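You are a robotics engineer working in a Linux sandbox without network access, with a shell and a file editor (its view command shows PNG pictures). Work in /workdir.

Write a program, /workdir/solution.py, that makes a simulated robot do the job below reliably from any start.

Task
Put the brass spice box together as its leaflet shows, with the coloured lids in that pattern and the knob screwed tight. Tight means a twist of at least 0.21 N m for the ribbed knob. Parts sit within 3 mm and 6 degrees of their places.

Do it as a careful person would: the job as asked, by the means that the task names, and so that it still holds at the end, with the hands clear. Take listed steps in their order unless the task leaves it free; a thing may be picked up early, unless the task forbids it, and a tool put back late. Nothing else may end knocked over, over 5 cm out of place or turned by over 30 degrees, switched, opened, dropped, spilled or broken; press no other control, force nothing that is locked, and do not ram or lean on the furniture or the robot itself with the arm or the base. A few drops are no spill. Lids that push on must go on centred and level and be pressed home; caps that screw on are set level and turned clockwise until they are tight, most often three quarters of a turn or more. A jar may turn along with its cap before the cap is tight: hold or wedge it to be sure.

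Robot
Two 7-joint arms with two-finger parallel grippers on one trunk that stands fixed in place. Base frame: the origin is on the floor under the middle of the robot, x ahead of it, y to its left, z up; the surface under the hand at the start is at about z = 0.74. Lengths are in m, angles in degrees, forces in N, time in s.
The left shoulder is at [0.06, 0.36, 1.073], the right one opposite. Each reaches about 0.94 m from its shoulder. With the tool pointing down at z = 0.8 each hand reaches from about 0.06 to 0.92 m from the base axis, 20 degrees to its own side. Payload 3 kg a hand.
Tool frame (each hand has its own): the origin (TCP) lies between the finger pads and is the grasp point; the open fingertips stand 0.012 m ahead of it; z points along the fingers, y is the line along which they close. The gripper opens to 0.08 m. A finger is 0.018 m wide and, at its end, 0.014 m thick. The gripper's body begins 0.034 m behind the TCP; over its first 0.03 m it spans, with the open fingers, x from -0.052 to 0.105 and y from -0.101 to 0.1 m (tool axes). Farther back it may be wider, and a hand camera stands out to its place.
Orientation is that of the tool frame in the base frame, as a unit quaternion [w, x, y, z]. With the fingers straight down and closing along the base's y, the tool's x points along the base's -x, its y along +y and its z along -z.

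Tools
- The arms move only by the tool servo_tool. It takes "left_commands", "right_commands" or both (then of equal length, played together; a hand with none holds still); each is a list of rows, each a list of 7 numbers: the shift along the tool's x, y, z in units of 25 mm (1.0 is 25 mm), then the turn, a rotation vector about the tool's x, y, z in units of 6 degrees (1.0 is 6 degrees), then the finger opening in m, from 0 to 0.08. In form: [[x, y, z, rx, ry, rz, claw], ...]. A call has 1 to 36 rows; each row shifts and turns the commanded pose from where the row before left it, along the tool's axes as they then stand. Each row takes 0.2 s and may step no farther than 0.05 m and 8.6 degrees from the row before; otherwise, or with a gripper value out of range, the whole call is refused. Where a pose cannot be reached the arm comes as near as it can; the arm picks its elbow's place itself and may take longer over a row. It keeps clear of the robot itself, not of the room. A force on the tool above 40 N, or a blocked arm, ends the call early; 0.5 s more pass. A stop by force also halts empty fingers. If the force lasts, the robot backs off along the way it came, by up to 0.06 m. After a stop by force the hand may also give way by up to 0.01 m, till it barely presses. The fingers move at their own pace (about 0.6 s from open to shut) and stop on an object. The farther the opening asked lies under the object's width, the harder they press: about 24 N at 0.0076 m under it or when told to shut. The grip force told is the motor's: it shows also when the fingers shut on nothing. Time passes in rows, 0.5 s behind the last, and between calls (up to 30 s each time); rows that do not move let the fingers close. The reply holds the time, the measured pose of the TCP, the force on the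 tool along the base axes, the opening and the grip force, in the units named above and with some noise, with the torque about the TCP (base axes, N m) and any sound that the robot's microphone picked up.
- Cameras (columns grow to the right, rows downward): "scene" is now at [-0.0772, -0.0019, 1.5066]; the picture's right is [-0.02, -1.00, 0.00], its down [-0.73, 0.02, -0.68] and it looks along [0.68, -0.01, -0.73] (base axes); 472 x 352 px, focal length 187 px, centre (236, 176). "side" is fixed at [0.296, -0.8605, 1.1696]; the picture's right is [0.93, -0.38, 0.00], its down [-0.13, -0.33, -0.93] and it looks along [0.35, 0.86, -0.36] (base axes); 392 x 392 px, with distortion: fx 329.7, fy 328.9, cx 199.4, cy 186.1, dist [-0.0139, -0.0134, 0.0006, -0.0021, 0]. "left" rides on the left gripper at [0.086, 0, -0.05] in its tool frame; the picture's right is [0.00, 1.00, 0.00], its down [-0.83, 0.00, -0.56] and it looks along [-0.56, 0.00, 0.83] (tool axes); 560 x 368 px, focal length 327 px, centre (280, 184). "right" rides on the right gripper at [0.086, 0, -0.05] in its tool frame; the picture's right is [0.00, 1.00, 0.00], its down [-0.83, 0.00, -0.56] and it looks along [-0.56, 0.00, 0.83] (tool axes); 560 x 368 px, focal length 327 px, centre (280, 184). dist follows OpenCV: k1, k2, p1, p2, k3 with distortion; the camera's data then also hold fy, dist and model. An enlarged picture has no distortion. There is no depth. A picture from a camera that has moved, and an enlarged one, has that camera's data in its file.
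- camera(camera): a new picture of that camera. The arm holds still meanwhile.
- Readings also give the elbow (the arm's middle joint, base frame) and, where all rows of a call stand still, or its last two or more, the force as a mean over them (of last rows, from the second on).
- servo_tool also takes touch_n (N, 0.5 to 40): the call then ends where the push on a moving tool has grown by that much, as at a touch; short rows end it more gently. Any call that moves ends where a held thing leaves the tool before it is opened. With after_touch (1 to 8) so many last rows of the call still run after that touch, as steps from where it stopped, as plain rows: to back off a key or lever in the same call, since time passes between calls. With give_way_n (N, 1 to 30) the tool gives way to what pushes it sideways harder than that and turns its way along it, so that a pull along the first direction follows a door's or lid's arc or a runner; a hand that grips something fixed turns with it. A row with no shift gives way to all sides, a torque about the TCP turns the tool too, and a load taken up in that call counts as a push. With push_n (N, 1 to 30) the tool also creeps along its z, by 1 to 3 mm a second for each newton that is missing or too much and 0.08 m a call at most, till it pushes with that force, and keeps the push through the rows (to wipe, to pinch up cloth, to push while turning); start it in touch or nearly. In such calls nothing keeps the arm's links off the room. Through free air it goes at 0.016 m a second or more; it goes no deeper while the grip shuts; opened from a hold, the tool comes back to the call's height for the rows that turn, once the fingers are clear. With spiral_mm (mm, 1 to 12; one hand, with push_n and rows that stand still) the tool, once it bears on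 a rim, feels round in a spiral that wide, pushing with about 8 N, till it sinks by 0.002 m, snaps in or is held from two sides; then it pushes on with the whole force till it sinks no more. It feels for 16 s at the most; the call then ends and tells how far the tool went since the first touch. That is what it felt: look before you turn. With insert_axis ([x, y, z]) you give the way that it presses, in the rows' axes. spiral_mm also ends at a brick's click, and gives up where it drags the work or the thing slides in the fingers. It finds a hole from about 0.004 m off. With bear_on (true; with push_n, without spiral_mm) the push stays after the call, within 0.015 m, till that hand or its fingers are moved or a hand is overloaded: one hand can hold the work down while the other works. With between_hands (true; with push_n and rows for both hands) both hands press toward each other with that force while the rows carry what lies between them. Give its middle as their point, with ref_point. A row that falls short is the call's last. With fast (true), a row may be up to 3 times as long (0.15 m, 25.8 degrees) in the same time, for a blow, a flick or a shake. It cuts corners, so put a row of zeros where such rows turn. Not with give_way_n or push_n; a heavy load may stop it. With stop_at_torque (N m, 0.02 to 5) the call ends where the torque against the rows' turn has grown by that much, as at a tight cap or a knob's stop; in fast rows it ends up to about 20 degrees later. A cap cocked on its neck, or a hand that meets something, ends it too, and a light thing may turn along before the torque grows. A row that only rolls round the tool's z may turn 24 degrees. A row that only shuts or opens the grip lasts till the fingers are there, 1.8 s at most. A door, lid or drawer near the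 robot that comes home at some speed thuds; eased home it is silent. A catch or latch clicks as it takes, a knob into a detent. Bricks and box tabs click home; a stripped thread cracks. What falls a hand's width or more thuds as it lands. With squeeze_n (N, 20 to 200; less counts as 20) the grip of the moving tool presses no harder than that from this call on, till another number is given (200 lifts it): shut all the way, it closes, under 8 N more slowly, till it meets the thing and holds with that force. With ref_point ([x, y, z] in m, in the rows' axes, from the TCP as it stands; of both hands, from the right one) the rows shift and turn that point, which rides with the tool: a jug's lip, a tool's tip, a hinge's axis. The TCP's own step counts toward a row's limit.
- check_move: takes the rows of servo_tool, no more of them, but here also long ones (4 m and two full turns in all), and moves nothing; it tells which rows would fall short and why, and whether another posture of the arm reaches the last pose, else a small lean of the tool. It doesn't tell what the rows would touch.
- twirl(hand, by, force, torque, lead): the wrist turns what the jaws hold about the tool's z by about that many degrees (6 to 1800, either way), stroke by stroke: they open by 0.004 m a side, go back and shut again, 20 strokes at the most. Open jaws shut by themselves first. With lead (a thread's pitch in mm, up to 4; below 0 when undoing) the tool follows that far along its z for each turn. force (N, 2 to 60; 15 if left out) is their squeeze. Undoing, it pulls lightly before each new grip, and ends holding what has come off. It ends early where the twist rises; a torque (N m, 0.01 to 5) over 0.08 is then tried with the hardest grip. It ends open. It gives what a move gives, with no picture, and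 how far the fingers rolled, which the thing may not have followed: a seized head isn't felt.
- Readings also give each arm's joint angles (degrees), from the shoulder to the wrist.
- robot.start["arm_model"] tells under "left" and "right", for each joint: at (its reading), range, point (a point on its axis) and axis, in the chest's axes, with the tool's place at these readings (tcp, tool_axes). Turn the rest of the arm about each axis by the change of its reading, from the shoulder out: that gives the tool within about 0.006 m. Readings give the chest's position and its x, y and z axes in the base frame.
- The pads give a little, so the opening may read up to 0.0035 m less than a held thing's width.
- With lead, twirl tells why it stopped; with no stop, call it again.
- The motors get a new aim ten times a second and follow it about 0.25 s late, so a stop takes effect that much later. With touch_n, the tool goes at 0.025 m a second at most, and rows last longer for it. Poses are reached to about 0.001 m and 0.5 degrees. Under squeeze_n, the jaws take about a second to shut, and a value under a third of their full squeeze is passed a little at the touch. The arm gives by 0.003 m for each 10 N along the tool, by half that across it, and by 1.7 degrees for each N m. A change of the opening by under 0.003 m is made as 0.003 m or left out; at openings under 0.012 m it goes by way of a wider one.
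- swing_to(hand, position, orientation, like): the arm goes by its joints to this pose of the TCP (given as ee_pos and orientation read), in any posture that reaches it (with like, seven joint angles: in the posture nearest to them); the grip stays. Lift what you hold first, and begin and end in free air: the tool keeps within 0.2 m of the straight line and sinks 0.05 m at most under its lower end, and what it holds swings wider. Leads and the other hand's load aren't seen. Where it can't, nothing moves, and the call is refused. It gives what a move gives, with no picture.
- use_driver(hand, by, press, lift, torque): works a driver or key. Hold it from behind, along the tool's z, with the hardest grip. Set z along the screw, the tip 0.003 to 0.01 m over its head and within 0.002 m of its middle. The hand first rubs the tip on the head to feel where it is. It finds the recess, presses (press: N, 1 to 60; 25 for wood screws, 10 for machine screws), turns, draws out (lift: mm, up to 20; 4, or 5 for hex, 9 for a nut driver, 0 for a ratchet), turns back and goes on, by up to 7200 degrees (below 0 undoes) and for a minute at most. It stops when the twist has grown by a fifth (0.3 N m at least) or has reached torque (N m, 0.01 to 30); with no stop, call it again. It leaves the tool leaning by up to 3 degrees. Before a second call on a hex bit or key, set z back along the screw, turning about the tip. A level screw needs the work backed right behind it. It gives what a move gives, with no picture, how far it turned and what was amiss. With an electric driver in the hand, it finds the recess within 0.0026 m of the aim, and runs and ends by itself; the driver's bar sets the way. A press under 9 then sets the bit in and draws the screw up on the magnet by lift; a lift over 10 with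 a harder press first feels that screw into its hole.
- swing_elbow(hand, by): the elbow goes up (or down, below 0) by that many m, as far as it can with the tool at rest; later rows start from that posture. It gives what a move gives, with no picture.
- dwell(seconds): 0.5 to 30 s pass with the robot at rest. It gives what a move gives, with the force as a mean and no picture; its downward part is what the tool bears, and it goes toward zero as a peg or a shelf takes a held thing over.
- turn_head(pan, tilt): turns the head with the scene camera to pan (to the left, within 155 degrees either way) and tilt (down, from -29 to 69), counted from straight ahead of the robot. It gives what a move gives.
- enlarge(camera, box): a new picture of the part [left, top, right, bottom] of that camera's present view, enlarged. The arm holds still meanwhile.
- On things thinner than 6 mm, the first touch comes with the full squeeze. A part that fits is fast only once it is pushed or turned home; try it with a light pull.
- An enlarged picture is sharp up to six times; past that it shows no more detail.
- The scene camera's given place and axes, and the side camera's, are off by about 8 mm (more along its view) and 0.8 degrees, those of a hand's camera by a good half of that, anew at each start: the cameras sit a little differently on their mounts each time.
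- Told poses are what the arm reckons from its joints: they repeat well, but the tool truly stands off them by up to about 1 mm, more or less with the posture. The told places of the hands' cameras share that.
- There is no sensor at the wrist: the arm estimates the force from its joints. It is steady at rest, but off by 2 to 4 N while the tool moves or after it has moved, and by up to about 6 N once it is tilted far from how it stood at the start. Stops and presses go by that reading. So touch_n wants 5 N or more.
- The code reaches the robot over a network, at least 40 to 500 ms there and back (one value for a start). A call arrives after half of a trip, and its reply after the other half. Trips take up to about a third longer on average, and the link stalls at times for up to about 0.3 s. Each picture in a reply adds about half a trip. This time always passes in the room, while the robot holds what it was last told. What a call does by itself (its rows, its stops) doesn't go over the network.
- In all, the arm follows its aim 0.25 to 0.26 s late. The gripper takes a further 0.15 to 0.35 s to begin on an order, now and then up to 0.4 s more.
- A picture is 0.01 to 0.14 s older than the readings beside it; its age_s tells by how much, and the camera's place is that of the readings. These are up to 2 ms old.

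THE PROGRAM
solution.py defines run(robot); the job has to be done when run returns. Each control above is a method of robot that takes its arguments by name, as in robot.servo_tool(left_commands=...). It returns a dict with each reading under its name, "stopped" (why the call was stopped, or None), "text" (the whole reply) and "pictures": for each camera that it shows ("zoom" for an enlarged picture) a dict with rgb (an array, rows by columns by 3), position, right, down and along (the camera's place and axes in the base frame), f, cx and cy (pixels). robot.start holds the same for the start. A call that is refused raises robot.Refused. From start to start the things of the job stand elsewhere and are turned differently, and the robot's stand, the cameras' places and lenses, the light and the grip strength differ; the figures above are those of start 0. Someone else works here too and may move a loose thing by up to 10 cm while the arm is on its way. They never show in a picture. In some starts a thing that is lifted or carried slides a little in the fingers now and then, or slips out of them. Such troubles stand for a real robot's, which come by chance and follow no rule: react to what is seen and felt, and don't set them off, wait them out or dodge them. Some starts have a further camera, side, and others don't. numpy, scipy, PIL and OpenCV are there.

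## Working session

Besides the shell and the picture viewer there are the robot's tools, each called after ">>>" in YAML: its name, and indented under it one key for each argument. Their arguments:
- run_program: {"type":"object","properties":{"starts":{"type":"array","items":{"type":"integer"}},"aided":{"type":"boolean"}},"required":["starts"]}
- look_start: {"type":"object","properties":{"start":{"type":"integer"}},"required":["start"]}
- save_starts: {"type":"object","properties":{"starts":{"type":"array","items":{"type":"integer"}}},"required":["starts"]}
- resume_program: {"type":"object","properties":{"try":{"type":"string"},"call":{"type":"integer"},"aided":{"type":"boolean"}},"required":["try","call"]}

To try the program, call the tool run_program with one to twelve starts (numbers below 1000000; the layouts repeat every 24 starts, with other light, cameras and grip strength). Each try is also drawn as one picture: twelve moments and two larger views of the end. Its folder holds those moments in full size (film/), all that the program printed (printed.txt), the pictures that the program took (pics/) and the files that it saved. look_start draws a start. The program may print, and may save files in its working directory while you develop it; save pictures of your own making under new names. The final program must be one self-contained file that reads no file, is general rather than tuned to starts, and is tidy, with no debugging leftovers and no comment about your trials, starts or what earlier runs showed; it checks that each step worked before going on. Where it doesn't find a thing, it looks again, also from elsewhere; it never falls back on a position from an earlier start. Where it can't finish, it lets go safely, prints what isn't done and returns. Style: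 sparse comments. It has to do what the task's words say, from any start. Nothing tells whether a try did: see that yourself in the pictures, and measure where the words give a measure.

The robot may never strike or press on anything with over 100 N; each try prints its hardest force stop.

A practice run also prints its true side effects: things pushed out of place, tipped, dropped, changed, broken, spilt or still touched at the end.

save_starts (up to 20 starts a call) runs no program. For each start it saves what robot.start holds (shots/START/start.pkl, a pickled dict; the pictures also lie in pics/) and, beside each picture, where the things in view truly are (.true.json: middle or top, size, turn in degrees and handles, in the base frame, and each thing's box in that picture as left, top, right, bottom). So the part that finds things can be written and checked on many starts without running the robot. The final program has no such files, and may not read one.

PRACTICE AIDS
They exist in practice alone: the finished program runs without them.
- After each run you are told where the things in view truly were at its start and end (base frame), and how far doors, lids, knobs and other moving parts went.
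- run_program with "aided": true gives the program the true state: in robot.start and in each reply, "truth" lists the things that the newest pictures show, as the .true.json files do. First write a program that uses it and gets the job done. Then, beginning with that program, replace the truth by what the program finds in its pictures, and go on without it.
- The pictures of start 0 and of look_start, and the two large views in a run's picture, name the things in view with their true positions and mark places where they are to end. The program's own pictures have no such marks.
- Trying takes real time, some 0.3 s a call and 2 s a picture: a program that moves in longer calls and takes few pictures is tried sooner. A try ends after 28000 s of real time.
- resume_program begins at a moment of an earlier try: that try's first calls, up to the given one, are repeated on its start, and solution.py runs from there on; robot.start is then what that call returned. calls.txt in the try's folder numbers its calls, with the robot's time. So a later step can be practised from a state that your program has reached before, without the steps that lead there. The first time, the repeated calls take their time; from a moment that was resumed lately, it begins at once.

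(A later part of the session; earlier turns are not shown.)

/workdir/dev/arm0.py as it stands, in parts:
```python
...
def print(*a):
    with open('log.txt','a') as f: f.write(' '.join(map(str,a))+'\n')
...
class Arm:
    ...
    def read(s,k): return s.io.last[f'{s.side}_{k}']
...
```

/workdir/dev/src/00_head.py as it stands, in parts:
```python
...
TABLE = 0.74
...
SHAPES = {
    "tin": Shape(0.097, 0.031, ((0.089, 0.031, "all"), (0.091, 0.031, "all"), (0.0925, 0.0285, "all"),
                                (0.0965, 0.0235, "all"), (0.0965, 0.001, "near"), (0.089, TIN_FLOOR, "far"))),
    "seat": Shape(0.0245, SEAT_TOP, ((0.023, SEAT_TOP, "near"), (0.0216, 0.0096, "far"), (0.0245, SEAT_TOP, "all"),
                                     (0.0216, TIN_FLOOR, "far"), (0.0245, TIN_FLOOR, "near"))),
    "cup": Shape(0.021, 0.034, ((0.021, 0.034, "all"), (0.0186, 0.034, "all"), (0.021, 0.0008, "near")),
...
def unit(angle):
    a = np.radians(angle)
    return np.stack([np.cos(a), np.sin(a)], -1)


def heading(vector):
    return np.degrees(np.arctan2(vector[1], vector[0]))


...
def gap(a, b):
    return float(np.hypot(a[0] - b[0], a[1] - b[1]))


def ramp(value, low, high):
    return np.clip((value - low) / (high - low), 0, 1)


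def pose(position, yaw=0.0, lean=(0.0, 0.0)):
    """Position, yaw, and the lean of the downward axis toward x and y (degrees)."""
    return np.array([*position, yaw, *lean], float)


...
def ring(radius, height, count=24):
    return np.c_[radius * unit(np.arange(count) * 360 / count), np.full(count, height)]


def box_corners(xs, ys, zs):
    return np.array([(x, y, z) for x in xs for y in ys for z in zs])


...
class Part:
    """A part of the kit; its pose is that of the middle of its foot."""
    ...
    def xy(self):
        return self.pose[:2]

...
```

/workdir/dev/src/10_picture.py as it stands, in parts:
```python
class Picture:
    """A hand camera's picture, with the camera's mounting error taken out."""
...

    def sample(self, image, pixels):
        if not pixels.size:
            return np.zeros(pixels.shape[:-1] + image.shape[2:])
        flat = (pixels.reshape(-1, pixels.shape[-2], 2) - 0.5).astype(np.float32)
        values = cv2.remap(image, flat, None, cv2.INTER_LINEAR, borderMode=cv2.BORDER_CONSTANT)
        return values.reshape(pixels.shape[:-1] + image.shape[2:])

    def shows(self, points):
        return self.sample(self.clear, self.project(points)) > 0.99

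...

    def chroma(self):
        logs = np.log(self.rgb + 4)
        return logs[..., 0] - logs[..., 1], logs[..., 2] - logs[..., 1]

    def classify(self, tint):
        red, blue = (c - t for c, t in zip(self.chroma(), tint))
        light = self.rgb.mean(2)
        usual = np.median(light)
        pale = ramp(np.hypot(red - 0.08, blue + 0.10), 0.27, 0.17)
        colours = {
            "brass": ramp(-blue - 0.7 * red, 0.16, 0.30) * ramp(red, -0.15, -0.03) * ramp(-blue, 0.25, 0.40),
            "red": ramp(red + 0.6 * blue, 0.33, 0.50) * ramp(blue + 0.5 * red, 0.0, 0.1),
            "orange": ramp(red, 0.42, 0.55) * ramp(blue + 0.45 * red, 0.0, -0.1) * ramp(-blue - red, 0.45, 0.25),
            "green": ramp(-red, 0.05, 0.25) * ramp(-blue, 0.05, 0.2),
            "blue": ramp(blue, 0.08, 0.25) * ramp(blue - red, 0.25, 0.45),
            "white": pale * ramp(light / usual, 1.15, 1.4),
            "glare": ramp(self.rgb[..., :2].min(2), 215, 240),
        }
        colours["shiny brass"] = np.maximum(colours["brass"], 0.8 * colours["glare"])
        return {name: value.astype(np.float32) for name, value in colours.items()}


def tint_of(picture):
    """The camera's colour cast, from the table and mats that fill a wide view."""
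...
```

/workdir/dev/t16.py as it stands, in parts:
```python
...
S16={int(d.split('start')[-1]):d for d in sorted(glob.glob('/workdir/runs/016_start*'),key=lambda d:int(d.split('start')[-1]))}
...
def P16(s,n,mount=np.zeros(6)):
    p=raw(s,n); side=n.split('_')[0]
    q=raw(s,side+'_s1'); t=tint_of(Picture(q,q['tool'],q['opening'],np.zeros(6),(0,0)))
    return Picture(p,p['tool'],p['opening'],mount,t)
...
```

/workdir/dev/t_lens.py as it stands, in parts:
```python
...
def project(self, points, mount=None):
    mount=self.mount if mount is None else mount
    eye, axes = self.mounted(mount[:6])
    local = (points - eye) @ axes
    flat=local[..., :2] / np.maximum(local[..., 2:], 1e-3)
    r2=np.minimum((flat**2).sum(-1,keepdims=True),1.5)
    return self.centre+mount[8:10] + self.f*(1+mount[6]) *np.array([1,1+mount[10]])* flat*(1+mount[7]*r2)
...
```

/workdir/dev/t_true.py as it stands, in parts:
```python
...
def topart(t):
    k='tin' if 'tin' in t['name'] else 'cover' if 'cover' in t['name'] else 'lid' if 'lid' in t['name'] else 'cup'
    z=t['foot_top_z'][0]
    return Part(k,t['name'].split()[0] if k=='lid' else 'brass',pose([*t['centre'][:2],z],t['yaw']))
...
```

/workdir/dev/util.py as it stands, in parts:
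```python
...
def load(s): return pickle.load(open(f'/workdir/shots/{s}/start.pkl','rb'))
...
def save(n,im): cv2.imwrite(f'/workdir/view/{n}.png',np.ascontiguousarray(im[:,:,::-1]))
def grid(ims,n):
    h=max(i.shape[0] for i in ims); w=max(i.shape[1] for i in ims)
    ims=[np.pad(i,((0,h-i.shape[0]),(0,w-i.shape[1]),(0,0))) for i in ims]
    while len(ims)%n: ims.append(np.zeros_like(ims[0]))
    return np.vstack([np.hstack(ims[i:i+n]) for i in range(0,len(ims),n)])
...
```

```bash
cd /workdir/dev && cat > src/30_find.py <<'EOF'
@dataclass(frozen=True)
class Board:
    """A leaflet on its stand: its foot runs from the right corner to the left one, and it leans back."""
    right: np.ndarray
    left: np.ndarray

    SLOPE, LENGTH, DEPTH = 60, 0.31, 0.195

    @property
    def width(self):
        return gap(self.left, self.right)

    @property
    def axes(self):
        """Rows: backward, leftward, upward."""
        x, y = (self.left - self.right) / self.width
        return np.array([[y, -x, 0], [x, y, 0], [0, 0, 1]])

    def face(self, leftward, upward):
        back, rise = unit(self.SLOPE)
        return np.r_[self.right, TABLE] + np.stack([upward * back, leftward, upward * rise], -1) @ self.axes

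    def corners(self, margin):
        across = (-margin, self.width + margin)
        plate = np.r_[self.right, TABLE] + box_corners((-margin, self.DEPTH + margin), across, [0.0]) @ self.axes
        return np.vstack([plate, self.face(np.array(across), np.full(2, self.LENGTH))])

    def distance(self, points):
        back, left, up = np.moveaxis((points - np.r_[self.right, TABLE]) @ self.axes.T, -1, 0)
        cos, sin = unit(self.SLOPE)
        front = np.maximum(up * cos - back * sin, up - self.LENGTH * sin)
        beside = np.abs(left - self.width / 2) - self.width / 2
        return np.where((front > 0) & (beside > 0), np.hypot(front, beside), np.maximum(front, beside))


def seen_mean(pictures, colour, points):
    """The mean strength of a colour at the points, over the pictures that show them."""
    total, count = 0, 0
    for picture in pictures:
        pixels = picture.project(points)
        clear = picture.sample(picture.clear, pixels) > 0.99
        total, count = total + clear * picture.sample(picture.colours[colour], pixels), count + clear
    return total / np.maximum(count, 1), count > 0


def find_boards(pictures):
    """Looks for long straight lines where paper meets the table."""
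    xs, ys = np.arange(0.6, 1.0, 0.002), np.arange(-0.9, 0.7, 0.004)
    paper, seen = seen_mean(pictures, "white", box_corners(xs, ys, [TABLE]).reshape(len(xs), len(ys), 3))
    evidence = np.where(seen & np.roll(seen, 4, 0), np.roll(paper, -1, 0) - np.roll(paper, 3, 0) - 0.3, -0.02)
    boards = []
    while len(boards) < 3:
        best = (12, None, None)
        for slope in np.arange(-0.3, 0.3, 0.01):
            rows = np.arange(-150, len(xs) + 150)[:, None] + np.round(slope * ys / 0.002).astype(int)
            inside = (rows >= 4) & (rows < len(xs) - 1)
            sums = np.cumsum(np.where(inside, evidence[rows * inside, np.arange(len(ys))], -1), 1)
            gains = sums - np.minimum.accumulate(sums, 1)
            line, last = np.unravel_index(gains.argmax(), gains.shape)
            if gains[line, last] > best[0]:
                first = sums[line, :last].argmin() + 1
                best = (gains[line, last], rows[line, [first, last]], [first, last])
        if best[1] is None:
            break
        right, left = np.c_[xs[best[1]] - 0.002, ys[best[2]] + [-0.002, 0.002]]
        boards.append(Board(right, left))
        evidence[:, (ys > right[1] - 0.08) & (ys < left[1] + 0.08)] = -1
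    return boards


EOF
cat > t_b.py <<'EOF'
from t16 import *
import time
cal=pickle.load(open('cal16.pkl','rb'))
def pics(s,names=('s0','s1','c0','c1','c2','c3')): return [P16(s,f'{side}_{n}',cal[s,side][0]) for side in('right','left') for n in names]
if __name__=='__main__':
  ims=[]
  for s in S16:
    ps=pics(s,('s0','s1')); t0=time.time(); B=find_boards(ps)
    print(s,round(time.time()-t0,1),[(b.right.round(3).tolist(),b.left.round(3).tolist(),round(b.width,3),round(heading(b.axes[0]),1)) for b in B])
    p=ps[1]; im=np.clip(p.rgb,0,255).astype(np.uint8)
    for b in B:
        cv2.polylines(im,[cv2.convexHull(p.project(b.corners(0)).astype(np.int32))],True,(0,255,255),1)
    ims.append(im[::-1,::-1][:230])
  save('a',grid(ims,3))
EOF
python t_b.py
```

```text
0 0.9 [([0.81, -0.218], [0.834, 0.214], 0.433, np.float64(-3.2)), ([0.816, -0.626], [0.812, -0.55], 0.076, np.float64(3.0))]
2 0.8 [([0.824, -0.186], [0.828, 0.246], 0.432, np.float64(-0.5))]
4 0.9 [([0.85, -0.17], [0.87, 0.258], 0.428, np.float64(-2.7)), ([0.87, -0.638], [0.864, -0.502], 0.136, np.float64(2.5)), ([0.916, 0.422], [0.916, 0.65], 0.228, np.float64(-0.0))]
5 0.6 [([0.822, -0.214], [0.844, 0.222], 0.437, np.float64(-2.9))]
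6 0.6 [([0.824, -0.154], [0.824, 0.278], 0.432, np.float64(-0.0))]
8 0.9 [([0.876, -0.13], [0.864, 0.302], 0.432, np.float64(1.6)), ([0.868, -0.634], [0.864, -0.454], 0.18, np.float64(1.3)), ([0.92, 0.474], [0.924, 0.662], 0.188, np.float64(-1.2))]
9 0.9 [([0.796, -0.014], [0.84, 0.414], 0.43, np.float64(-5.9)), ([0.816, -0.602], [0.812, -0.402], 0.2, np.float64(1.1))]
10 0.6 [([0.84, -0.166], [0.824, 0.266], 0.432, np.float64(2.1))]
15 0.6 [([0.866, -0.262], [0.882, 0.166], 0.428, np.float64(-2.1))]
16 0.9 [([0.828, -0.13], [0.824, 0.302], 0.432, np.float64(0.5)), ([0.818, -0.614], [0.816, -0.454], 0.16, np.float64(0.7))]
17 0.9 [([0.874, -0.21], [0.89, 0.226], 0.436, np.float64(-2.1)), ([0.864, -0.634], [0.862, -0.554], 0.08, np.float64(1.4))]
22 0.9 [([0.838, -0.17], [0.824, 0.258], 0.428, np.float64(1.9)), ([0.814, -0.614], [0.812, -0.454], 0.16, np.float64(0.7)), ([0.868, 0.474], [0.874, 0.65], 0.176, np.float64(-2.0))]
```

View /workdir/view/a.png

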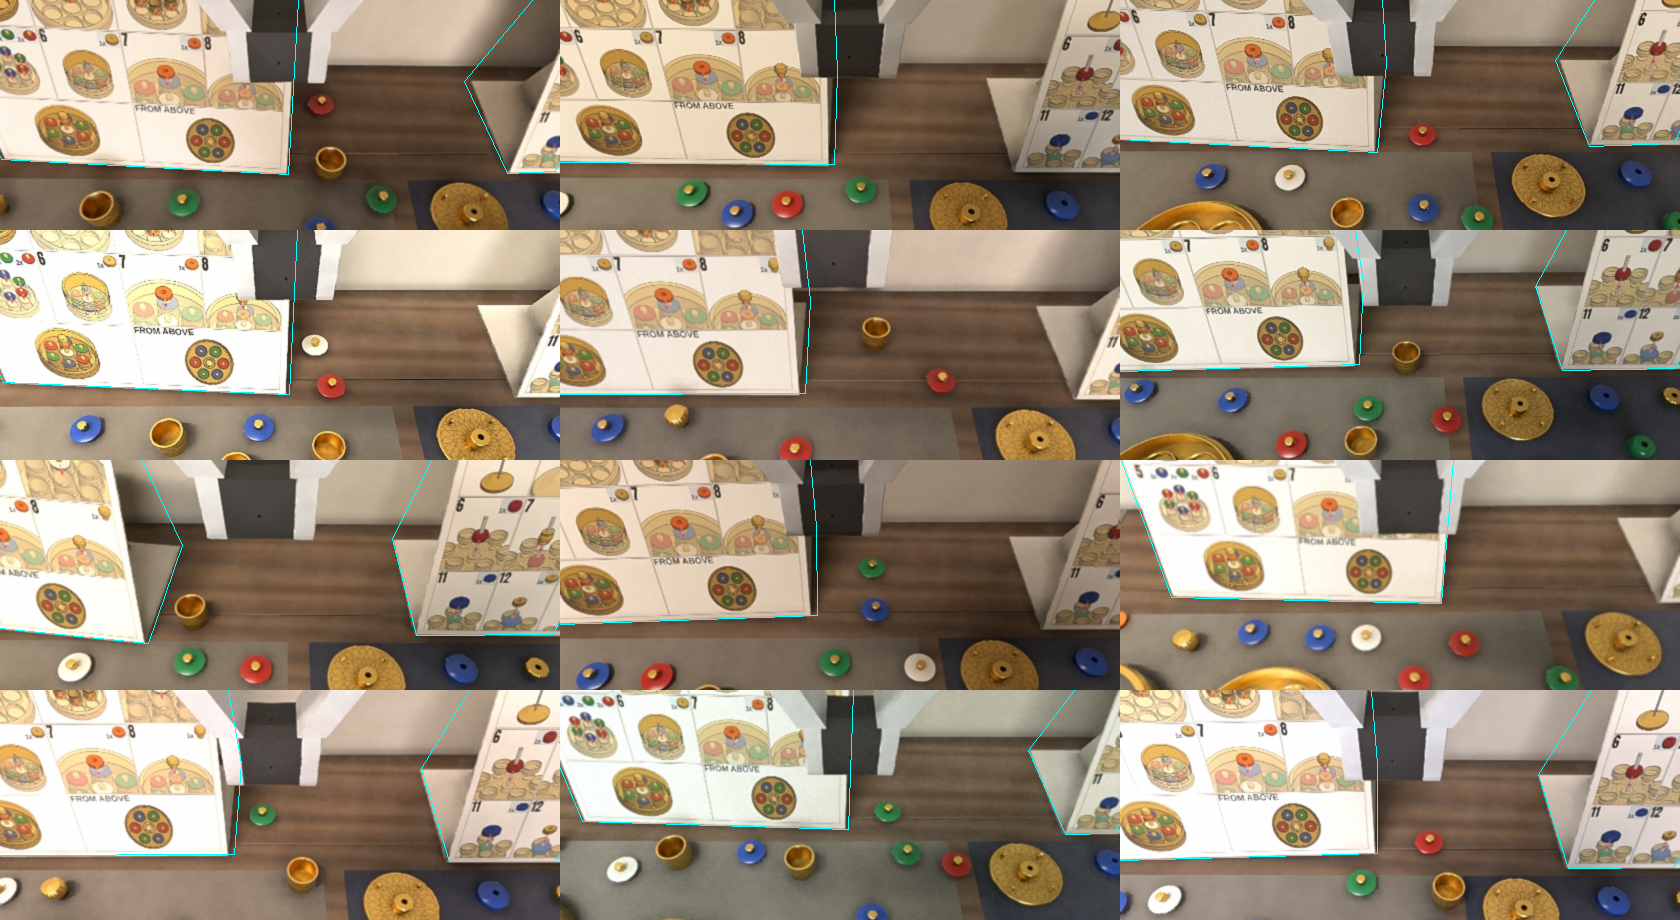

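```bash
cd /workdir/dev && cat >> src/30_find.py <<'EOF'
def marks_of(kind, colour):
    """Rings that tell a part: (colour, radius, height on the near side, height on the far side, weight)."""
    brass = "shiny brass"
    return {
        "tin": [(brass, 0.087, 0.015, 0.025, 0.4), (brass, 0.06, 0.01, 0.01, 0.3), (brass, 0.03, 0.01, 0.01, 0.3),
                (brass, 0.106, 0.0, 0.031, -0.9)],
        "cover": [(brass, 0.091, 0.037, 0.037, 0.8), (brass, 0.006, 0.046, 0.046, 0.2), (brass, 0.106, 0.0, 0.039, -0.7),
                  (brass, 0.05, 0.039, 0.039, -0.5)],
        "cup": [(brass, 0.018, 0.004, 0.033, 0.7), (brass, 0.009, 0.017, 0.017, 0.3), (brass, 0.0255, 0.0, 0.034, -0.8)],
        "lid": [(colour, 0.0175, 0.009, 0.009, 0.45), (colour, 0.013, 0.010, 0.010, 0.2), (brass, 0.003, 0.017, 0.017, 0.35),
                (colour, 0.026, 0.004, 0.009, -0.7), (colour, 0.003, 0.017, 0.017, -0.2 * (colour != "white"))],
        "washer": [("orange", 0.0125, 0.006, 0.006, 0.6), ("orange", 0.008, 0.006, 0.006, 0.4),
                   ("orange", 0.021, 0.0, 0.006, -0.8), ("orange", 0.001, 0.006, 0.006, -0.2)],
        "knob": [(brass, 0.0115, 0.017, 0.023, 0.6), (brass, 0.002, 0.027, 0.027, 0.4), (brass, 0.0195, 0.004, 0.026, -0.9)],
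    }[kind]


def likeness(picture, kind, colour, feet):
    """How much the picture looks like the part at each of the feet, and how much of the part it would show."""
    toward = picture.eye[:2] - feet[:, :2]
    score, shown = np.zeros(len(feet)), np.ones(len(feet))
    for name, radius, near, far, weight in marks_of(kind, colour):
        circle = ring(radius, 0, 6 if radius < 0.005 else 16 if radius < 0.04 else 32)
        points = feet[:, None] + circle
        points[..., 2] += np.where(toward @ circle[:, :2].T > 0, near, far)
        pixels = picture.project(points)
        clear = picture.sample(picture.clear, pixels) > 0.99
        score += weight * (picture.sample(picture.colours[name], pixels) * clear).sum(1) / np.maximum(clear.sum(1), 1)
        shown = np.minimum(shown, clear.mean(1))
    return score, ramp(shown, 0.45, 0.9)


def candidates(pictures, kind, colour, low, high, z=TABLE):
    """The places within a rectangle that look most like the part, best first."""
    shape = SHAPES[kind]
    step = 0.006 if shape.radius > 0.05 else 0.003
    feet = box_corners(np.arange(low[0], high[0], step), np.arange(low[1], high[1], step), [z])
    name, radius, near, _, _ = marks_of(kind, colour)[0]
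    probes = feet[:, None] + ring(radius, near, 5)
    strength, seen = seen_mean(pictures, name, probes)
    feet = feet[strength.sum(1) > 0.35 * np.maximum(seen.sum(1), 1)][:30000]
    if not len(feet):
        return []
    scores, weights = np.moveaxis([likeness(picture, kind, colour, feet) for picture in pictures], 1, 0)
    merit = (scores * weights).sum(0) / np.maximum(weights.sum(0), 0.6)
    found = []
    while merit.max() > 0.3:
        best = merit.argmax()
        found.append(Part(kind, colour, pose(feet[best]), merit[best]))
        merit[np.linalg.norm(feet - feet[best], axis=1) < 1.5 * shape.radius] = 0
    return found


EOF
python - <<'EOF'
s=open('src/00_head.py').read()
s=s.replace("""    return np.array([(x, y, z) for x in xs for y in ys for z in zs])""","""    return np.stack(np.meshgrid(xs, ys, zs, indexing="ij"), -1).reshape(-1, 3).astype(float)""")
open('src/00_head.py','w').write(s)
s=open('src/10_picture.py').read()
s=s.replace("""    def chroma(self):""","""    def blank(self, corners):
        \"\"\"Takes what lies behind a convex body out of the picture.\"\"\"
        if ((corners - self.eye) @ self.axes[:, 2]).min() > 0.01:
            cv2.fillConvexPoly(self.clear, cv2.convexHull(np.round(self.project(corners)).astype(np.int32)), 0)

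    def chroma(self):""")
open('src/10_picture.py','w').write(s)
EOF
cat > t_f.py <<'EOF'
from t_b import *
import sys
KINDS=[('cup','brass',7),('lid','white',1),('lid','red',2),('lid','green',2),('lid','blue',2),('washer','orange',1),('knob','brass',1)]
for s in S16:
    ps=pics(s,('s0','s1')); B=find_boards(ps); T=[topart(t) for t in T16(s)]; t0=time.time()
    for p in ps:
        for b in B: p.blank(b.corners(0.002))
    out=[]
    for k in('tin','cover'):
        C=candidates(ps,k,'brass',(0.25,-0.6),(1.0,0.6)); t=[q for q in T if q.kind==k][0]
        out.append(f"{k} {C[0].score:.2f}/{C[1].score if len(C)>1 else 0:.2f} e{gap(C[0].xy,t.xy)*1000:.0f}")
        for p in ps: p.blank(C[0].pose[:3]+np.vstack([ring(0.099,0),ring(0.099,0.04 if k=='cover' else 0.031)]))
    for k,c,n in KINDS:
        C=candidates(ps,k,c,(0.25,-0.6),(1.0,0.6)); tt=[q for q in T if q.kind==k and (k!='lid' or q.colour==c)]
        if tt:
            good=[max([q.score for q in C if gap(q.xy,t.xy)<0.006],default=0) for t in tt]; bad=[q for q in C if min(gap(q.xy,t.xy) for t in tt)>0.006]
            out.append(f"{c[0] if k=='lid' else k} {min(good):.2f}/"+(f"{bad[0].score:.2f}@{bad[0].xy.round(2)}" if bad else '-'))
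        else: out.append(k[0].upper()+' '+' '.join(f"{q.score:.2f}@{q.xy.round(2)}" for q in C[:2]))
    print(s,round(time.time()-t0,1),'|'.join(out))
EOF
python t_f.py
```

```text
Traceback (most recent call last):
  File "/workdir/dev/t_f.py", line 14, in <module>
    C=candidates(ps,k,c,(0.25,-0.6),(1.0,0.6)); tt=[q for q in T if q.kind==k and (k!='lid' or q.colour==c)]
  File "<string>", line 501, in candidates
  File "<string>", line 432, in seen_mean
  File "<string>", line 172, in sample
cv2.error: OpenCV(4.12.0) /io/opencv/modules/imgproc/src/imgwarp.cpp:1713: error: (-215:Assertion failed) dst.cols < SHRT_MAX && dst.rows < SHRT_MAX && src.cols < SHRT_MAX && src.rows < SHRT_MAX in function 'remap'
```

```bash
cd /workdir/dev && python - <<'EOF'
s=open('src/10_picture.py').read()
old=s[s.index("    def sample("):s.index("    def shows(")]
new='''    def sample(self, image, pixels):
        count = pixels.size // 2
        block = np.zeros((count // 512 + 1, 512, 2), np.float32)
        block.reshape(-1, 2)[:count] = pixels.reshape(-1, 2) - 0.5
        values = cv2.remap(image, block, None, cv2.INTER_LINEAR, borderMode=cv2.BORDER_CONSTANT)
        return values.reshape(-1, *image.shape[2:])[:count].reshape(pixels.shape[:-1] + image.shape[2:])

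'''
open('src/10_picture.py','w').write(s.replace(old,new))
s=open('src/30_find.py').read().replace("[:30000]","")
open('src/30_find.py','w').write(s)
EOF
python t_f.py
```

```text
0 1.8 tin 0.99/0.58 e1|cover 0.94/0.00 e1|cup 0.95/0.61@[ 0.71 -0.47]|w 0.99/0.30@[0.51 0.39]|r 0.87/-|g 0.96/-|b 0.87/-|W 0.97@[0.77 0.27]|K 1.00@[0.75 0.18] 0.85@[0.76 0.27]
2 1.7 tin 1.00/0.52 e4|cover 0.97/0.00 e6|cup 0.93/0.69@[ 0.53 -0.52]|w 1.00/0.39@[0.57 0.49]|r 0.91/0.36@[ 0.61 -0.52]|g 0.96/0.33@[ 0.67 -0.52]|b 0.81/0.44@[ 0.75 -0.49]|W 0.93@[0.77 0.39]|K 1.00@[0.83 0.36] 0.88@[0.76 0.38]
4 1.8 tin 1.00/0.58 e4|cover 0.83/0.00 e2|cup 0.97/0.56@[ 0.8  -0.39]|w 0.98/0.36@[0.63 0.44]|r 0.95/0.33@[ 0.66 -0.58]|g 0.99/-|b 0.83/0.44@[ 0.81 -0.55]|W 0.94@[0.84 0.29]|K 1.00@[0.86 0.38] 0.94@[0.82 0.29]
5 2.0 tin 1.00/0.56 e2|cover 0.75/0.00 e3|cup 0.95/0.59@[ 0.71 -0.47]|w 0.97/0.59@[ 0.98 -0.56]|r 0.90/-|g 0.95/-|b 0.90/-|W 0.99@[0.82 0.26]|K 1.00@[0.75 0.21] 0.92@[0.81 0.26]
6 1.6 tin 0.98/0.52 e3|cover 0.72/0.00 e2|cup 0.96/0.56@[ 0.71 -0.47]|w 0.99/0.59@[ 0.86 -0.6 ]|r 0.93/-|g 0.94/-|b 0.87/-|W 0.83@[0.76 0.2 ]|K 1.00@[0.78 0.02] 0.76@[0.75 0.2 ]
8 1.6 tin 1.00/0.61 e6|cover 0.98/0.32 e6|cup 0.94/0.65@[ 0.57 -0.5 ]|w 0.96/0.38@[0.62 0.49]|r 0.96/0.35@[ 0.66 -0.52]|g 0.94/0.35@[ 0.73 -0.52]|b 0.85/0.45@[ 0.81 -0.5 ]|W 0.89@[0.89 0.35]|K 1.00@[0.8  0.33] 0.98@[0.87 0.35]
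9 1.8 tin 0.80/0.59 e14|cover 0.99/0.00 e7|cup 0.98/0.69@[ 0.53 -0.46]|w 0.96/0.40@[0.51 0.53]|r 0.94/0.38@[ 0.61 -0.47]|g 0.97/0.33@[ 0.68 -0.47]|b 0.81/0.43@[ 0.75 -0.44]|W 0.76@[0.76 0.3 ]|K 1.00@[0.71 0.36] 0.99@[ 0.75 -0.54]
10 1.7 tin 0.98/0.59 e4|cover 0.89/0.00 e3|cup 0.97/0.55@[ 0.71 -0.42]|w 0.99/0.39@[0.58 0.44]|r 0.94/-|g 0.92/-|b 0.93/0.42@[ 0.75 -0.55]|W 0.57@[0.72 0.34]|K 1.00@[0.66 0.1 ] 0.92@[0.71 0.33]
15 1.9 tin 1.00/0.32 e1|cover 0.96/0.00 e6|cup 0.98/0.57@[ 0.8  -0.49]|w 0.96/0.41@[0.52 0.44]|r 0.98/-|g 0.97/-|b 0.89/-|W 0.84@[0.84 0.23]|K 1.00@[0.79 0.1 ] 0.92@[0.83 0.23]
16 2.0 tin 1.00/0.57 e4|cover 0.96/0.31 e2|cup 0.00/0.68@[ 0.53 -0.52]|w 1.00/0.39@[0.57 0.48]|r 0.92/0.41@[ 0.61 -0.52]|g 0.93/0.34@[ 0.68 -0.52]|b 0.92/0.45@[ 0.76 -0.49]|W 0.97@[0.88 0.35]|K 1.00@[0.76 0.11] 1.00@[0.87 0.35]
17 1.7 tin 0.99/0.55 e5|cover 0.93/0.00 e5|cup 0.96/0.57@[ 0.76 -0.47]|w 0.93/0.37@[0.62 0.38]|r 0.92/-|g 0.95/-|b 0.86/0.34@[ 0.81 -0.59]|W 0.97@[0.81 0.31]|K 1.00@[0.84 0.25] 0.89@[0.8 0.3]
22 1.5 tin 1.00/0.53 e3|cover 0.96/0.00 e5|cup 0.89/0.65@[ 0.53 -0.52]|w 0.99/0.44@[ 0.36 -0.02]|r 0.95/0.40@[ 0.61 -0.52]|g 0.95/0.34@[ 0.68 -0.52]|b 0.96/0.44@[ 0.75 -0.49]|W 0.95@[0.87 0.33]|K 1.00@[0.69 0.31] 0.99@[0.85 0.33]
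```

```bash
cd /workdir/dev && cat > t_col2.py <<'EOF'
from t_b import *
import matplotlib; matplotlib.use('Agg'); import matplotlib.pyplot as plt
WK={}
fig,ax=plt.subplots(3,4,figsize=(15,10))
for a,s in zip(ax.flat,S16):
    ps=pics(s); B=find_boards(ps); T=[topart(t) for t in T16(s)]
    for p in ps:
        for b in B: p.blank(b.corners(0.002))
    W=candidates(ps,'washer','orange',(0.25,-0.6),(1.0,0.6))[0]
    K=[q for q in candidates(ps,'knob','brass',(0.25,-0.4),(1.0,0.6)) if gap(q.xy,W.xy)>0.03 and min(gap(q.xy,t.xy)-t.shape.radius for t in T)>0.01][0]
    WK[s]=(W.pose,K.pose)
    for side,p0 in (('right',ps[1]),('left',ps[7])):
      q=raw(s,side+'_s1'); t=tint_of(Picture(q,q['tool'],q['opening'],np.zeros(6),(0,0)))
      for p in (ps[:6] if side=='right' else ps[6:]):
        r,b=p.chroma(); r=(r-t[0]).astype(np.float32); b=(b-t[1]).astype(np.float32)
        for parts,rad,z,c in (([W],0.011,0.006,'orange'),([K],0.008,0.022,'k'),([q for q in T if q.colour=='red'],0.016,0.009,'r'),([q for q in T if q.kind=='cup'],0.012,0.017,'y')):
            for q in parts:
                X=q.pose[:3]+ring(rad,z,12); X=X[p.shows(X)]
                if len(X): uv=p.project(X); a.plot(p.sample(r,uv),p.sample(b,uv),'.',color=c,ms=2)
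    a.set_xlim(-0.2,1.6); a.set_ylim(-2.2,0.4); a.set_title(str(s)); a.grid()
plt.tight_layout(); plt.savefig('../view/a.png',dpi=90); pickle.dump(WK,open('wk16.pkl','wb'))
EOF
python t_col2.py 2>&1 | tail -3
```

```text
    import matplotlib; matplotlib.use('Agg'); import matplotlib.pyplot as plt
    ^^^^^^^^^^^^^^^^^
ModuleNotFoundError: No module named 'matplotlib'
```

View /workdir/view/a.png

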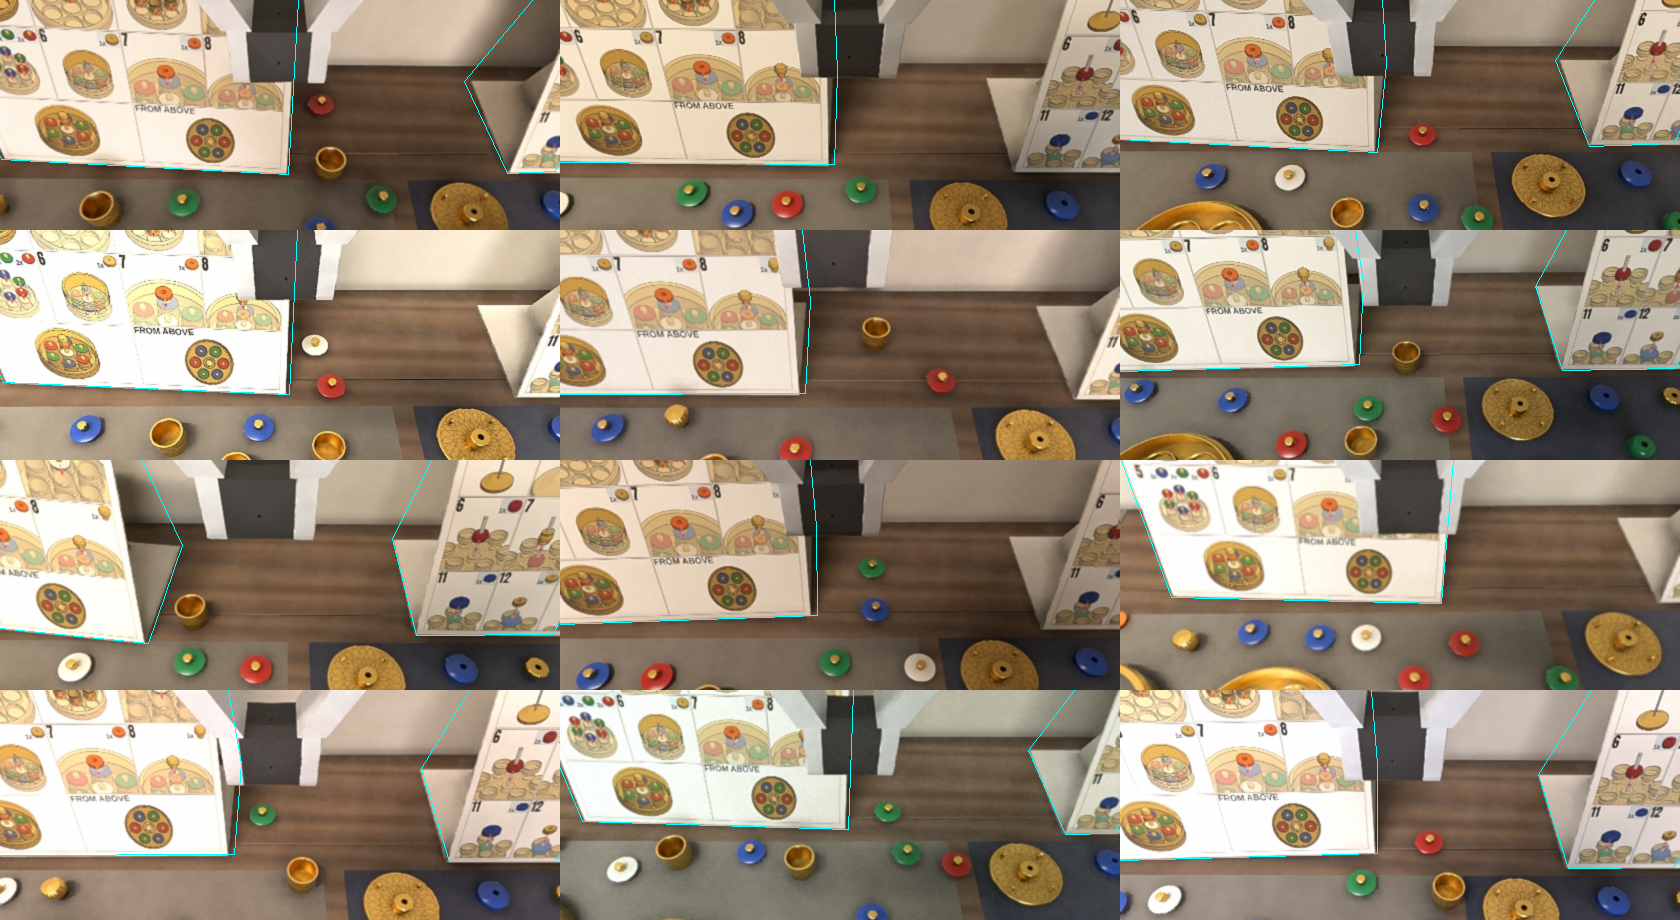

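```bash
cd /workdir/dev && python - <<'EOF'
s=open('t_col2.py').read()
s=s.replace("import matplotlib; matplotlib.use('Agg'); import matplotlib.pyplot as plt\n","")
s=s.replace("fig,ax=plt.subplots(3,4,figsize=(15,10))","""im=np.full((800,700,3),255,np.uint8)
f=lambda r,b:(int((r+0.2)*400),int((0.2-b)*350))
for v in np.arange(0,2.2,0.2):
    cv2.line(im,f(v,0.2),f(v,-2.2),(220,220,220)); cv2.line(im,f(-0.2,-v),f(1.6,-v),(220,220,220)); cv2.putText(im,f'{v:.1f}',f(v,0.1),0,0.4,(0,0,0)); cv2.putText(im,f'-{v:.1f}',f(-0.2,-v),0,0.4,(0,0,0))
C={'orange':(255,120,0),'k':(0,0,0),'r':(255,0,160),'y':(0,160,0)}""")
s=s.replace("for a,s in zip(ax.flat,S16):","for s in S16:")
s=s.replace("a.plot(p.sample(r,uv),p.sample(b,uv),'.',color=c,ms=2)","[cv2.circle(im,f(x,y),1,C[c],-1) for x,y in zip(p.sample(r,uv),p.sample(b,uv))]")
s=s.replace("    a.set_xlim(-0.2,1.6); a.set_ylim(-2.2,0.4); a.set_title(str(s)); a.grid()\n","").replace("plt.tight_layout(); plt.savefig('../view/a.png',dpi=90)","save('a',im)")
open('t_col2.py','w').write(s)
EOF
python t_col2.py 2>&1 | tail -3
```

```text
(no output)
```

View /workdir/view/a.png

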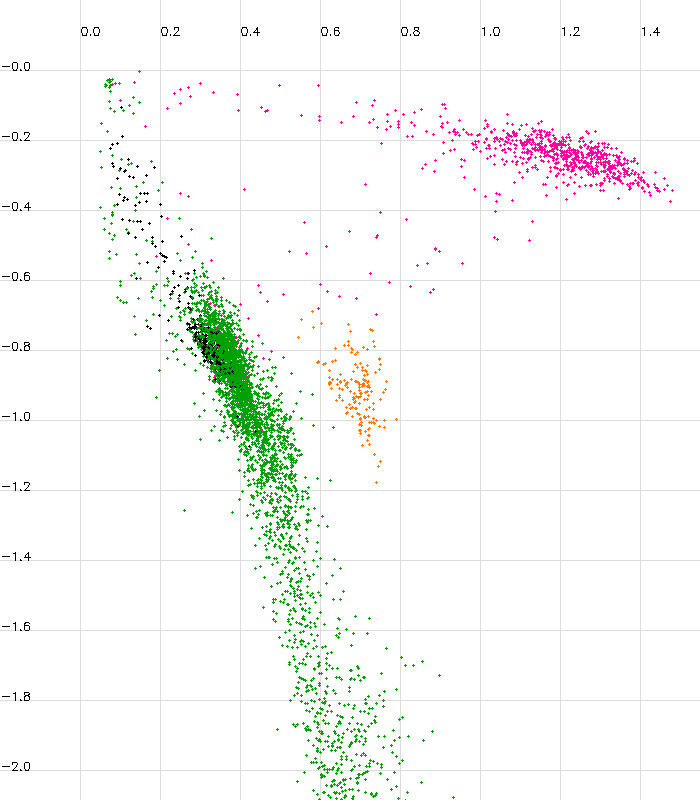

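```bash
cd /workdir/dev && python - <<'EOF'
s=open('src/10_picture.py').read()
old=s[s.index('        colours = {\n'):s.index('        return {name: value')]
new='''        orange = ramp(red + 0.25 * blue, 0.26, 0.36) * ramp(-blue - 0.45 * red, 0.15, 0.35)
        brass = ramp(-blue - 0.7 * red, 0.16, 0.30) * ramp(red, -0.15, -0.03) * ramp(-blue, 0.25, 0.40) * (1 - orange)
        colours = {
            "brass": np.maximum(brass, 0.8 * ramp(self.rgb[..., :2].min(2), 215, 240)),
            "orange": orange,
            "red": ramp(red + 0.6 * blue, 0.33, 0.50) * ramp(blue + 0.5 * red, 0.0, 0.1),
            "green": ramp(-red, 0.05, 0.25) * ramp(-blue, 0.05, 0.2),
            "blue": ramp(blue, 0.08, 0.25) * ramp(blue - red, 0.35, 0.55),
            "white": pale * ramp(light / usual, 1.15, 1.4),
            "navy": ramp(blue, 0.05, 0.15) * ramp(light / usual, 1.0, 0.8),
        }
        colours["any"] = np.max([colours[name] for name in ("brass", "orange", "red", "green", "blue")], 0)
'''
open('src/10_picture.py','w').write(s.replace(old,new))
s=open('src/30_find.py').read()
s=s.replace('brass = "shiny brass"','brass = "brass"').replace("(brass, 0.0195, 0.004, 0.026, -0.9)],","(brass, 0.0195, 0.004, 0.026, -0.9),\n                 (\"navy\", 0.028, 0.0, 0.0, -0.35)],")
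open('src/30_find.py','w').write(s)
EOF
python t_f.py | cut -c1-330; python - <<'EOF'
from util import *
s=load(0); m=s['arm_model']
print({k:type(v) for k,v in m.items()})
print(m['right'])
EOF
grep -l check_move *.py; grep -h -A6 "check_move" ../runs/00[1-5]*/printed.txt | head -30 | cut -c1-400
```

```text
0 0.8 tin 0.98/0.58 e1|cover 0.94/0.00 e1|cup 0.94/0.61@[ 0.71 -0.47]|w 0.99/0.30@[0.51 0.39]|r 0.87/-|g 0.96/-|b 0.82/-|W 0.79@[0.77 0.27]|K 1.00@[0.75 0.18] 0.67@[ 0.8  -0.27]
2 0.8 tin 1.00/0.52 e4|cover 0.97/0.00 e6|cup 0.88/0.69@[ 0.53 -0.52]|w 1.00/0.39@[0.57 0.49]|r 0.89/0.36@[ 0.61 -0.52]|g 0.96/0.33@[ 0.67 -0.52]|b 0.80/0.43@[ 0.75 -0.49]|W 0.80@[0.77 0.39]|K 1.00@[0.83 0.36] 0.73@[ 0.52 -0.52]
4 1.5 tin 1.00/0.58 e2|cover 0.83/0.00 e2|cup 0.95/0.56@[ 0.8  -0.39]|w 0.98/0.36@[0.63 0.44]|r 0.93/0.33@[ 0.66 -0.58]|g 0.99/-|b 0.78/0.42@[ 0.81 -0.55]|W 0.80@[0.84 0.3 ]|K 1.00@[0.86 0.38] 0.81@[ 0.58 -0.55]
5 1.6 tin 1.00/0.56 e2|cover 0.75/0.00 e3|cup 0.92/0.60@[ 0.71 -0.47]|w 0.97/0.59@[ 0.98 -0.56]|r 0.90/-|g 0.95/-|b 0.86/-|W 0.80@[0.82 0.26]|K 1.00@[0.75 0.21] 0.82@[ 0.9  -0.26]
6 1.6 tin 0.98/0.52 e3|cover 0.72/0.00 e2|cup 0.95/0.57@[ 0.71 -0.47]|w 0.99/0.59@[ 0.86 -0.6 ]|r 0.93/-|g 0.94/-|b 0.84/-|W 0.89@[0.76 0.2 ]|K 1.00@[0.78 0.02] 0.64@[ 0.9  -0.26]
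8 1.8 tin 1.00/0.61 e6|cover 0.98/0.32 e6|cup 0.94/0.65@[ 0.57 -0.5 ]|w 0.96/0.38@[0.62 0.49]|r 0.94/0.35@[ 0.66 -0.52]|g 0.94/0.35@[ 0.73 -0.52]|b 0.83/0.45@[ 0.81 -0.5 ]|W 0.80@[0.89 0.35]|K 1.00@[0.8  0.33] 0.75@[ 0.8  -0.59]
9 1.6 tin 0.80/0.59 e14|cover 0.99/0.00 e7|cup 0.97/0.69@[ 0.53 -0.46]|w 0.96/0.40@[0.51 0.53]|r 0.93/0.38@[ 0.61 -0.47]|g 0.97/0.33@[ 0.68 -0.47]|b 0.78/0.43@[ 0.75 -0.44]|W 0.80@[0.76 0.3 ]|K 0.99@[0.71 0.36] 0.98@[ 0.75 -0.54]
10 1.7 tin 0.98/0.59 e4|cover 0.89/0.00 e3|cup 0.95/0.57@[ 0.71 -0.42]|w 0.99/0.39@[0.58 0.44]|r 0.93/-|g 0.92/-|b 0.90/0.42@[ 0.75 -0.55]|W 0.87@[0.72 0.34]|K 1.00@[0.66 0.1 ] 0.65@[ 0.66 -0.11]
15 1.7 tin 1.00/0.32 e1|cover 0.96/0.00 e6|cup 0.96/0.57@[ 0.8  -0.49]|w 0.96/0.41@[0.52 0.44]|r 0.97/-|g 0.97/-|b 0.86/-|W 0.80@[0.84 0.23]|K 1.00@[0.79 0.1 ] 0.63@[ 0.63 -0.38]
16 1.5 tin 1.00/0.57 e4|cover 0.96/0.31 e2|cup 0.00/0.68@[ 0.53 -0.52]|w 1.00/0.39@[0.57 0.48]|r 0.92/0.41@[ 0.61 -0.52]|g 0.93/0.34@[ 0.68 -0.52]|b 0.88/0.43@[ 0.75 -0.49]|W 0.78@[0.88 0.35]|K 1.00@[0.76 0.11] 0.73@[ 0.54 -0.51]
17 1.6 tin 0.99/0.55 e5|cover 0.93/0.00 e5|cup 0.96/0.57@[ 0.76 -0.47]|w 0.93/0.37@[0.62 0.38]|r 0.92/-|g 0.95/-|b 0.84/0.34@[ 0.81 -0.59]|W 0.80@[0.81 0.31]|K 1.00@[0.84 0.25] 0.64@[ 0.55 -0.28]
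22 1.5 tin 1.00/0.53 e3|cover 0.96/0.00 e5|cup 0.87/0.65@[ 0.53 -0.52]|w 0.99/0.44@[ 0.36 -0.02]|r 0.95/0.40@[ 0.61 -0.52]|g 0.95/0.34@[ 0.68 -0.52]|b 0.94/0.44@[ 0.75 -0.49]|W 0.80@[0.87 0.33]|K 1.00@[0.69 0.31] 0.69@[ 0.52 -0.52]
{'left': <class 'dict'>, 'right': <class 'dict'>}
{'at': [5.39, -15.01, 5.35, 134.01, 1.77, 60.85, 9.79], 'range': [[-164.0, 164.0], [-99.0, 99.0], [-164.0, 164.0], [6.0, 174.0], [-164.0, 164.0], [-33.0, 179.0], [-209.0, 119.0]], 'point': [[0.06, -0.36, 0.0], [0.06, -0.36, 0.0], [-0.0215, -0.3677, 0.3052], [0.0568, -0.3526, 0.3265], [0.4266, -0.2864, 0.2121], [0.4266, -0.2864, 0.2121], [0.5135, -0.2713, 0.1053]], 'axis': [[0.0, 0.0, 1.0], [-0.0939, 0.9956, 0.0], [-0.2579, -0.0243, 0.9659], [-0.1832, 0.9828, -0.0242], [0.8615, 0.1486, -0.4856], [-0.1685, 0.9857, 0.0028], [0.0013, 0.0031, -1.0]], 'slides': [False, False, False, False, False, False, False], 'tcp': [0.5137, -0.271, 0.0053], 'tool_axes': [[-1.0, 0.0016, -0.0013], [0.0016, 1.0, 0.0031], [0.0013, 0.0031, -1.0]]}
```

```bash
cd /workdir/dev && cat > t_v.py <<'EOF'
from t16 import *
ims=[]
for n in ('h1','h2','h1z','h2z'):
    P_=pickle.load(open(f'../runs/004_start0/{n}.pkl','rb')); p=[q for q in P_ if isinstance(q,dict) and 'rgb' in q][0]; ims.append(p['rgb']); print(n,p['rgb'].shape,np.round(p['position'],3),np.round(p['along'],2),[type(q) if not isinstance(q,dict) else list(q)[:6] for q in P_])
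save('a',grid(ims,2))
EOF
python t_v.py
```

```text
h1 (368, 560, 3) [0.5   0.244 0.966] [-0.   -0.99 -0.1 ] [['position', 'right', 'down', 'along', 'f', 'cx'], ['stopped', 'text', 'taken']]
h2 (368, 560, 3) [0.499 0.245 0.966] [ 0.   -0.99 -0.1 ] [['position', 'right', 'down', 'along', 'f', 'cx'], ['stopped', 'text', 'taken']]
h1z (368, 560, 3) [0.5   0.245 0.966] [ 0.   -0.99 -0.1 ] [['position', 'right', 'down', 'along', 'f', 'cx'], ['stopped', 'text', '4.09 times; it has an f, cx and cy of its own']]
h2z (368, 560, 3) [0.499 0.245 0.966] [ 0.   -0.99 -0.1 ] [['position', 'right', 'down', 'along', 'f', 'cx'], ['stopped', 'text', '4.09 times; it has an f, cx and cy of its own']]
```

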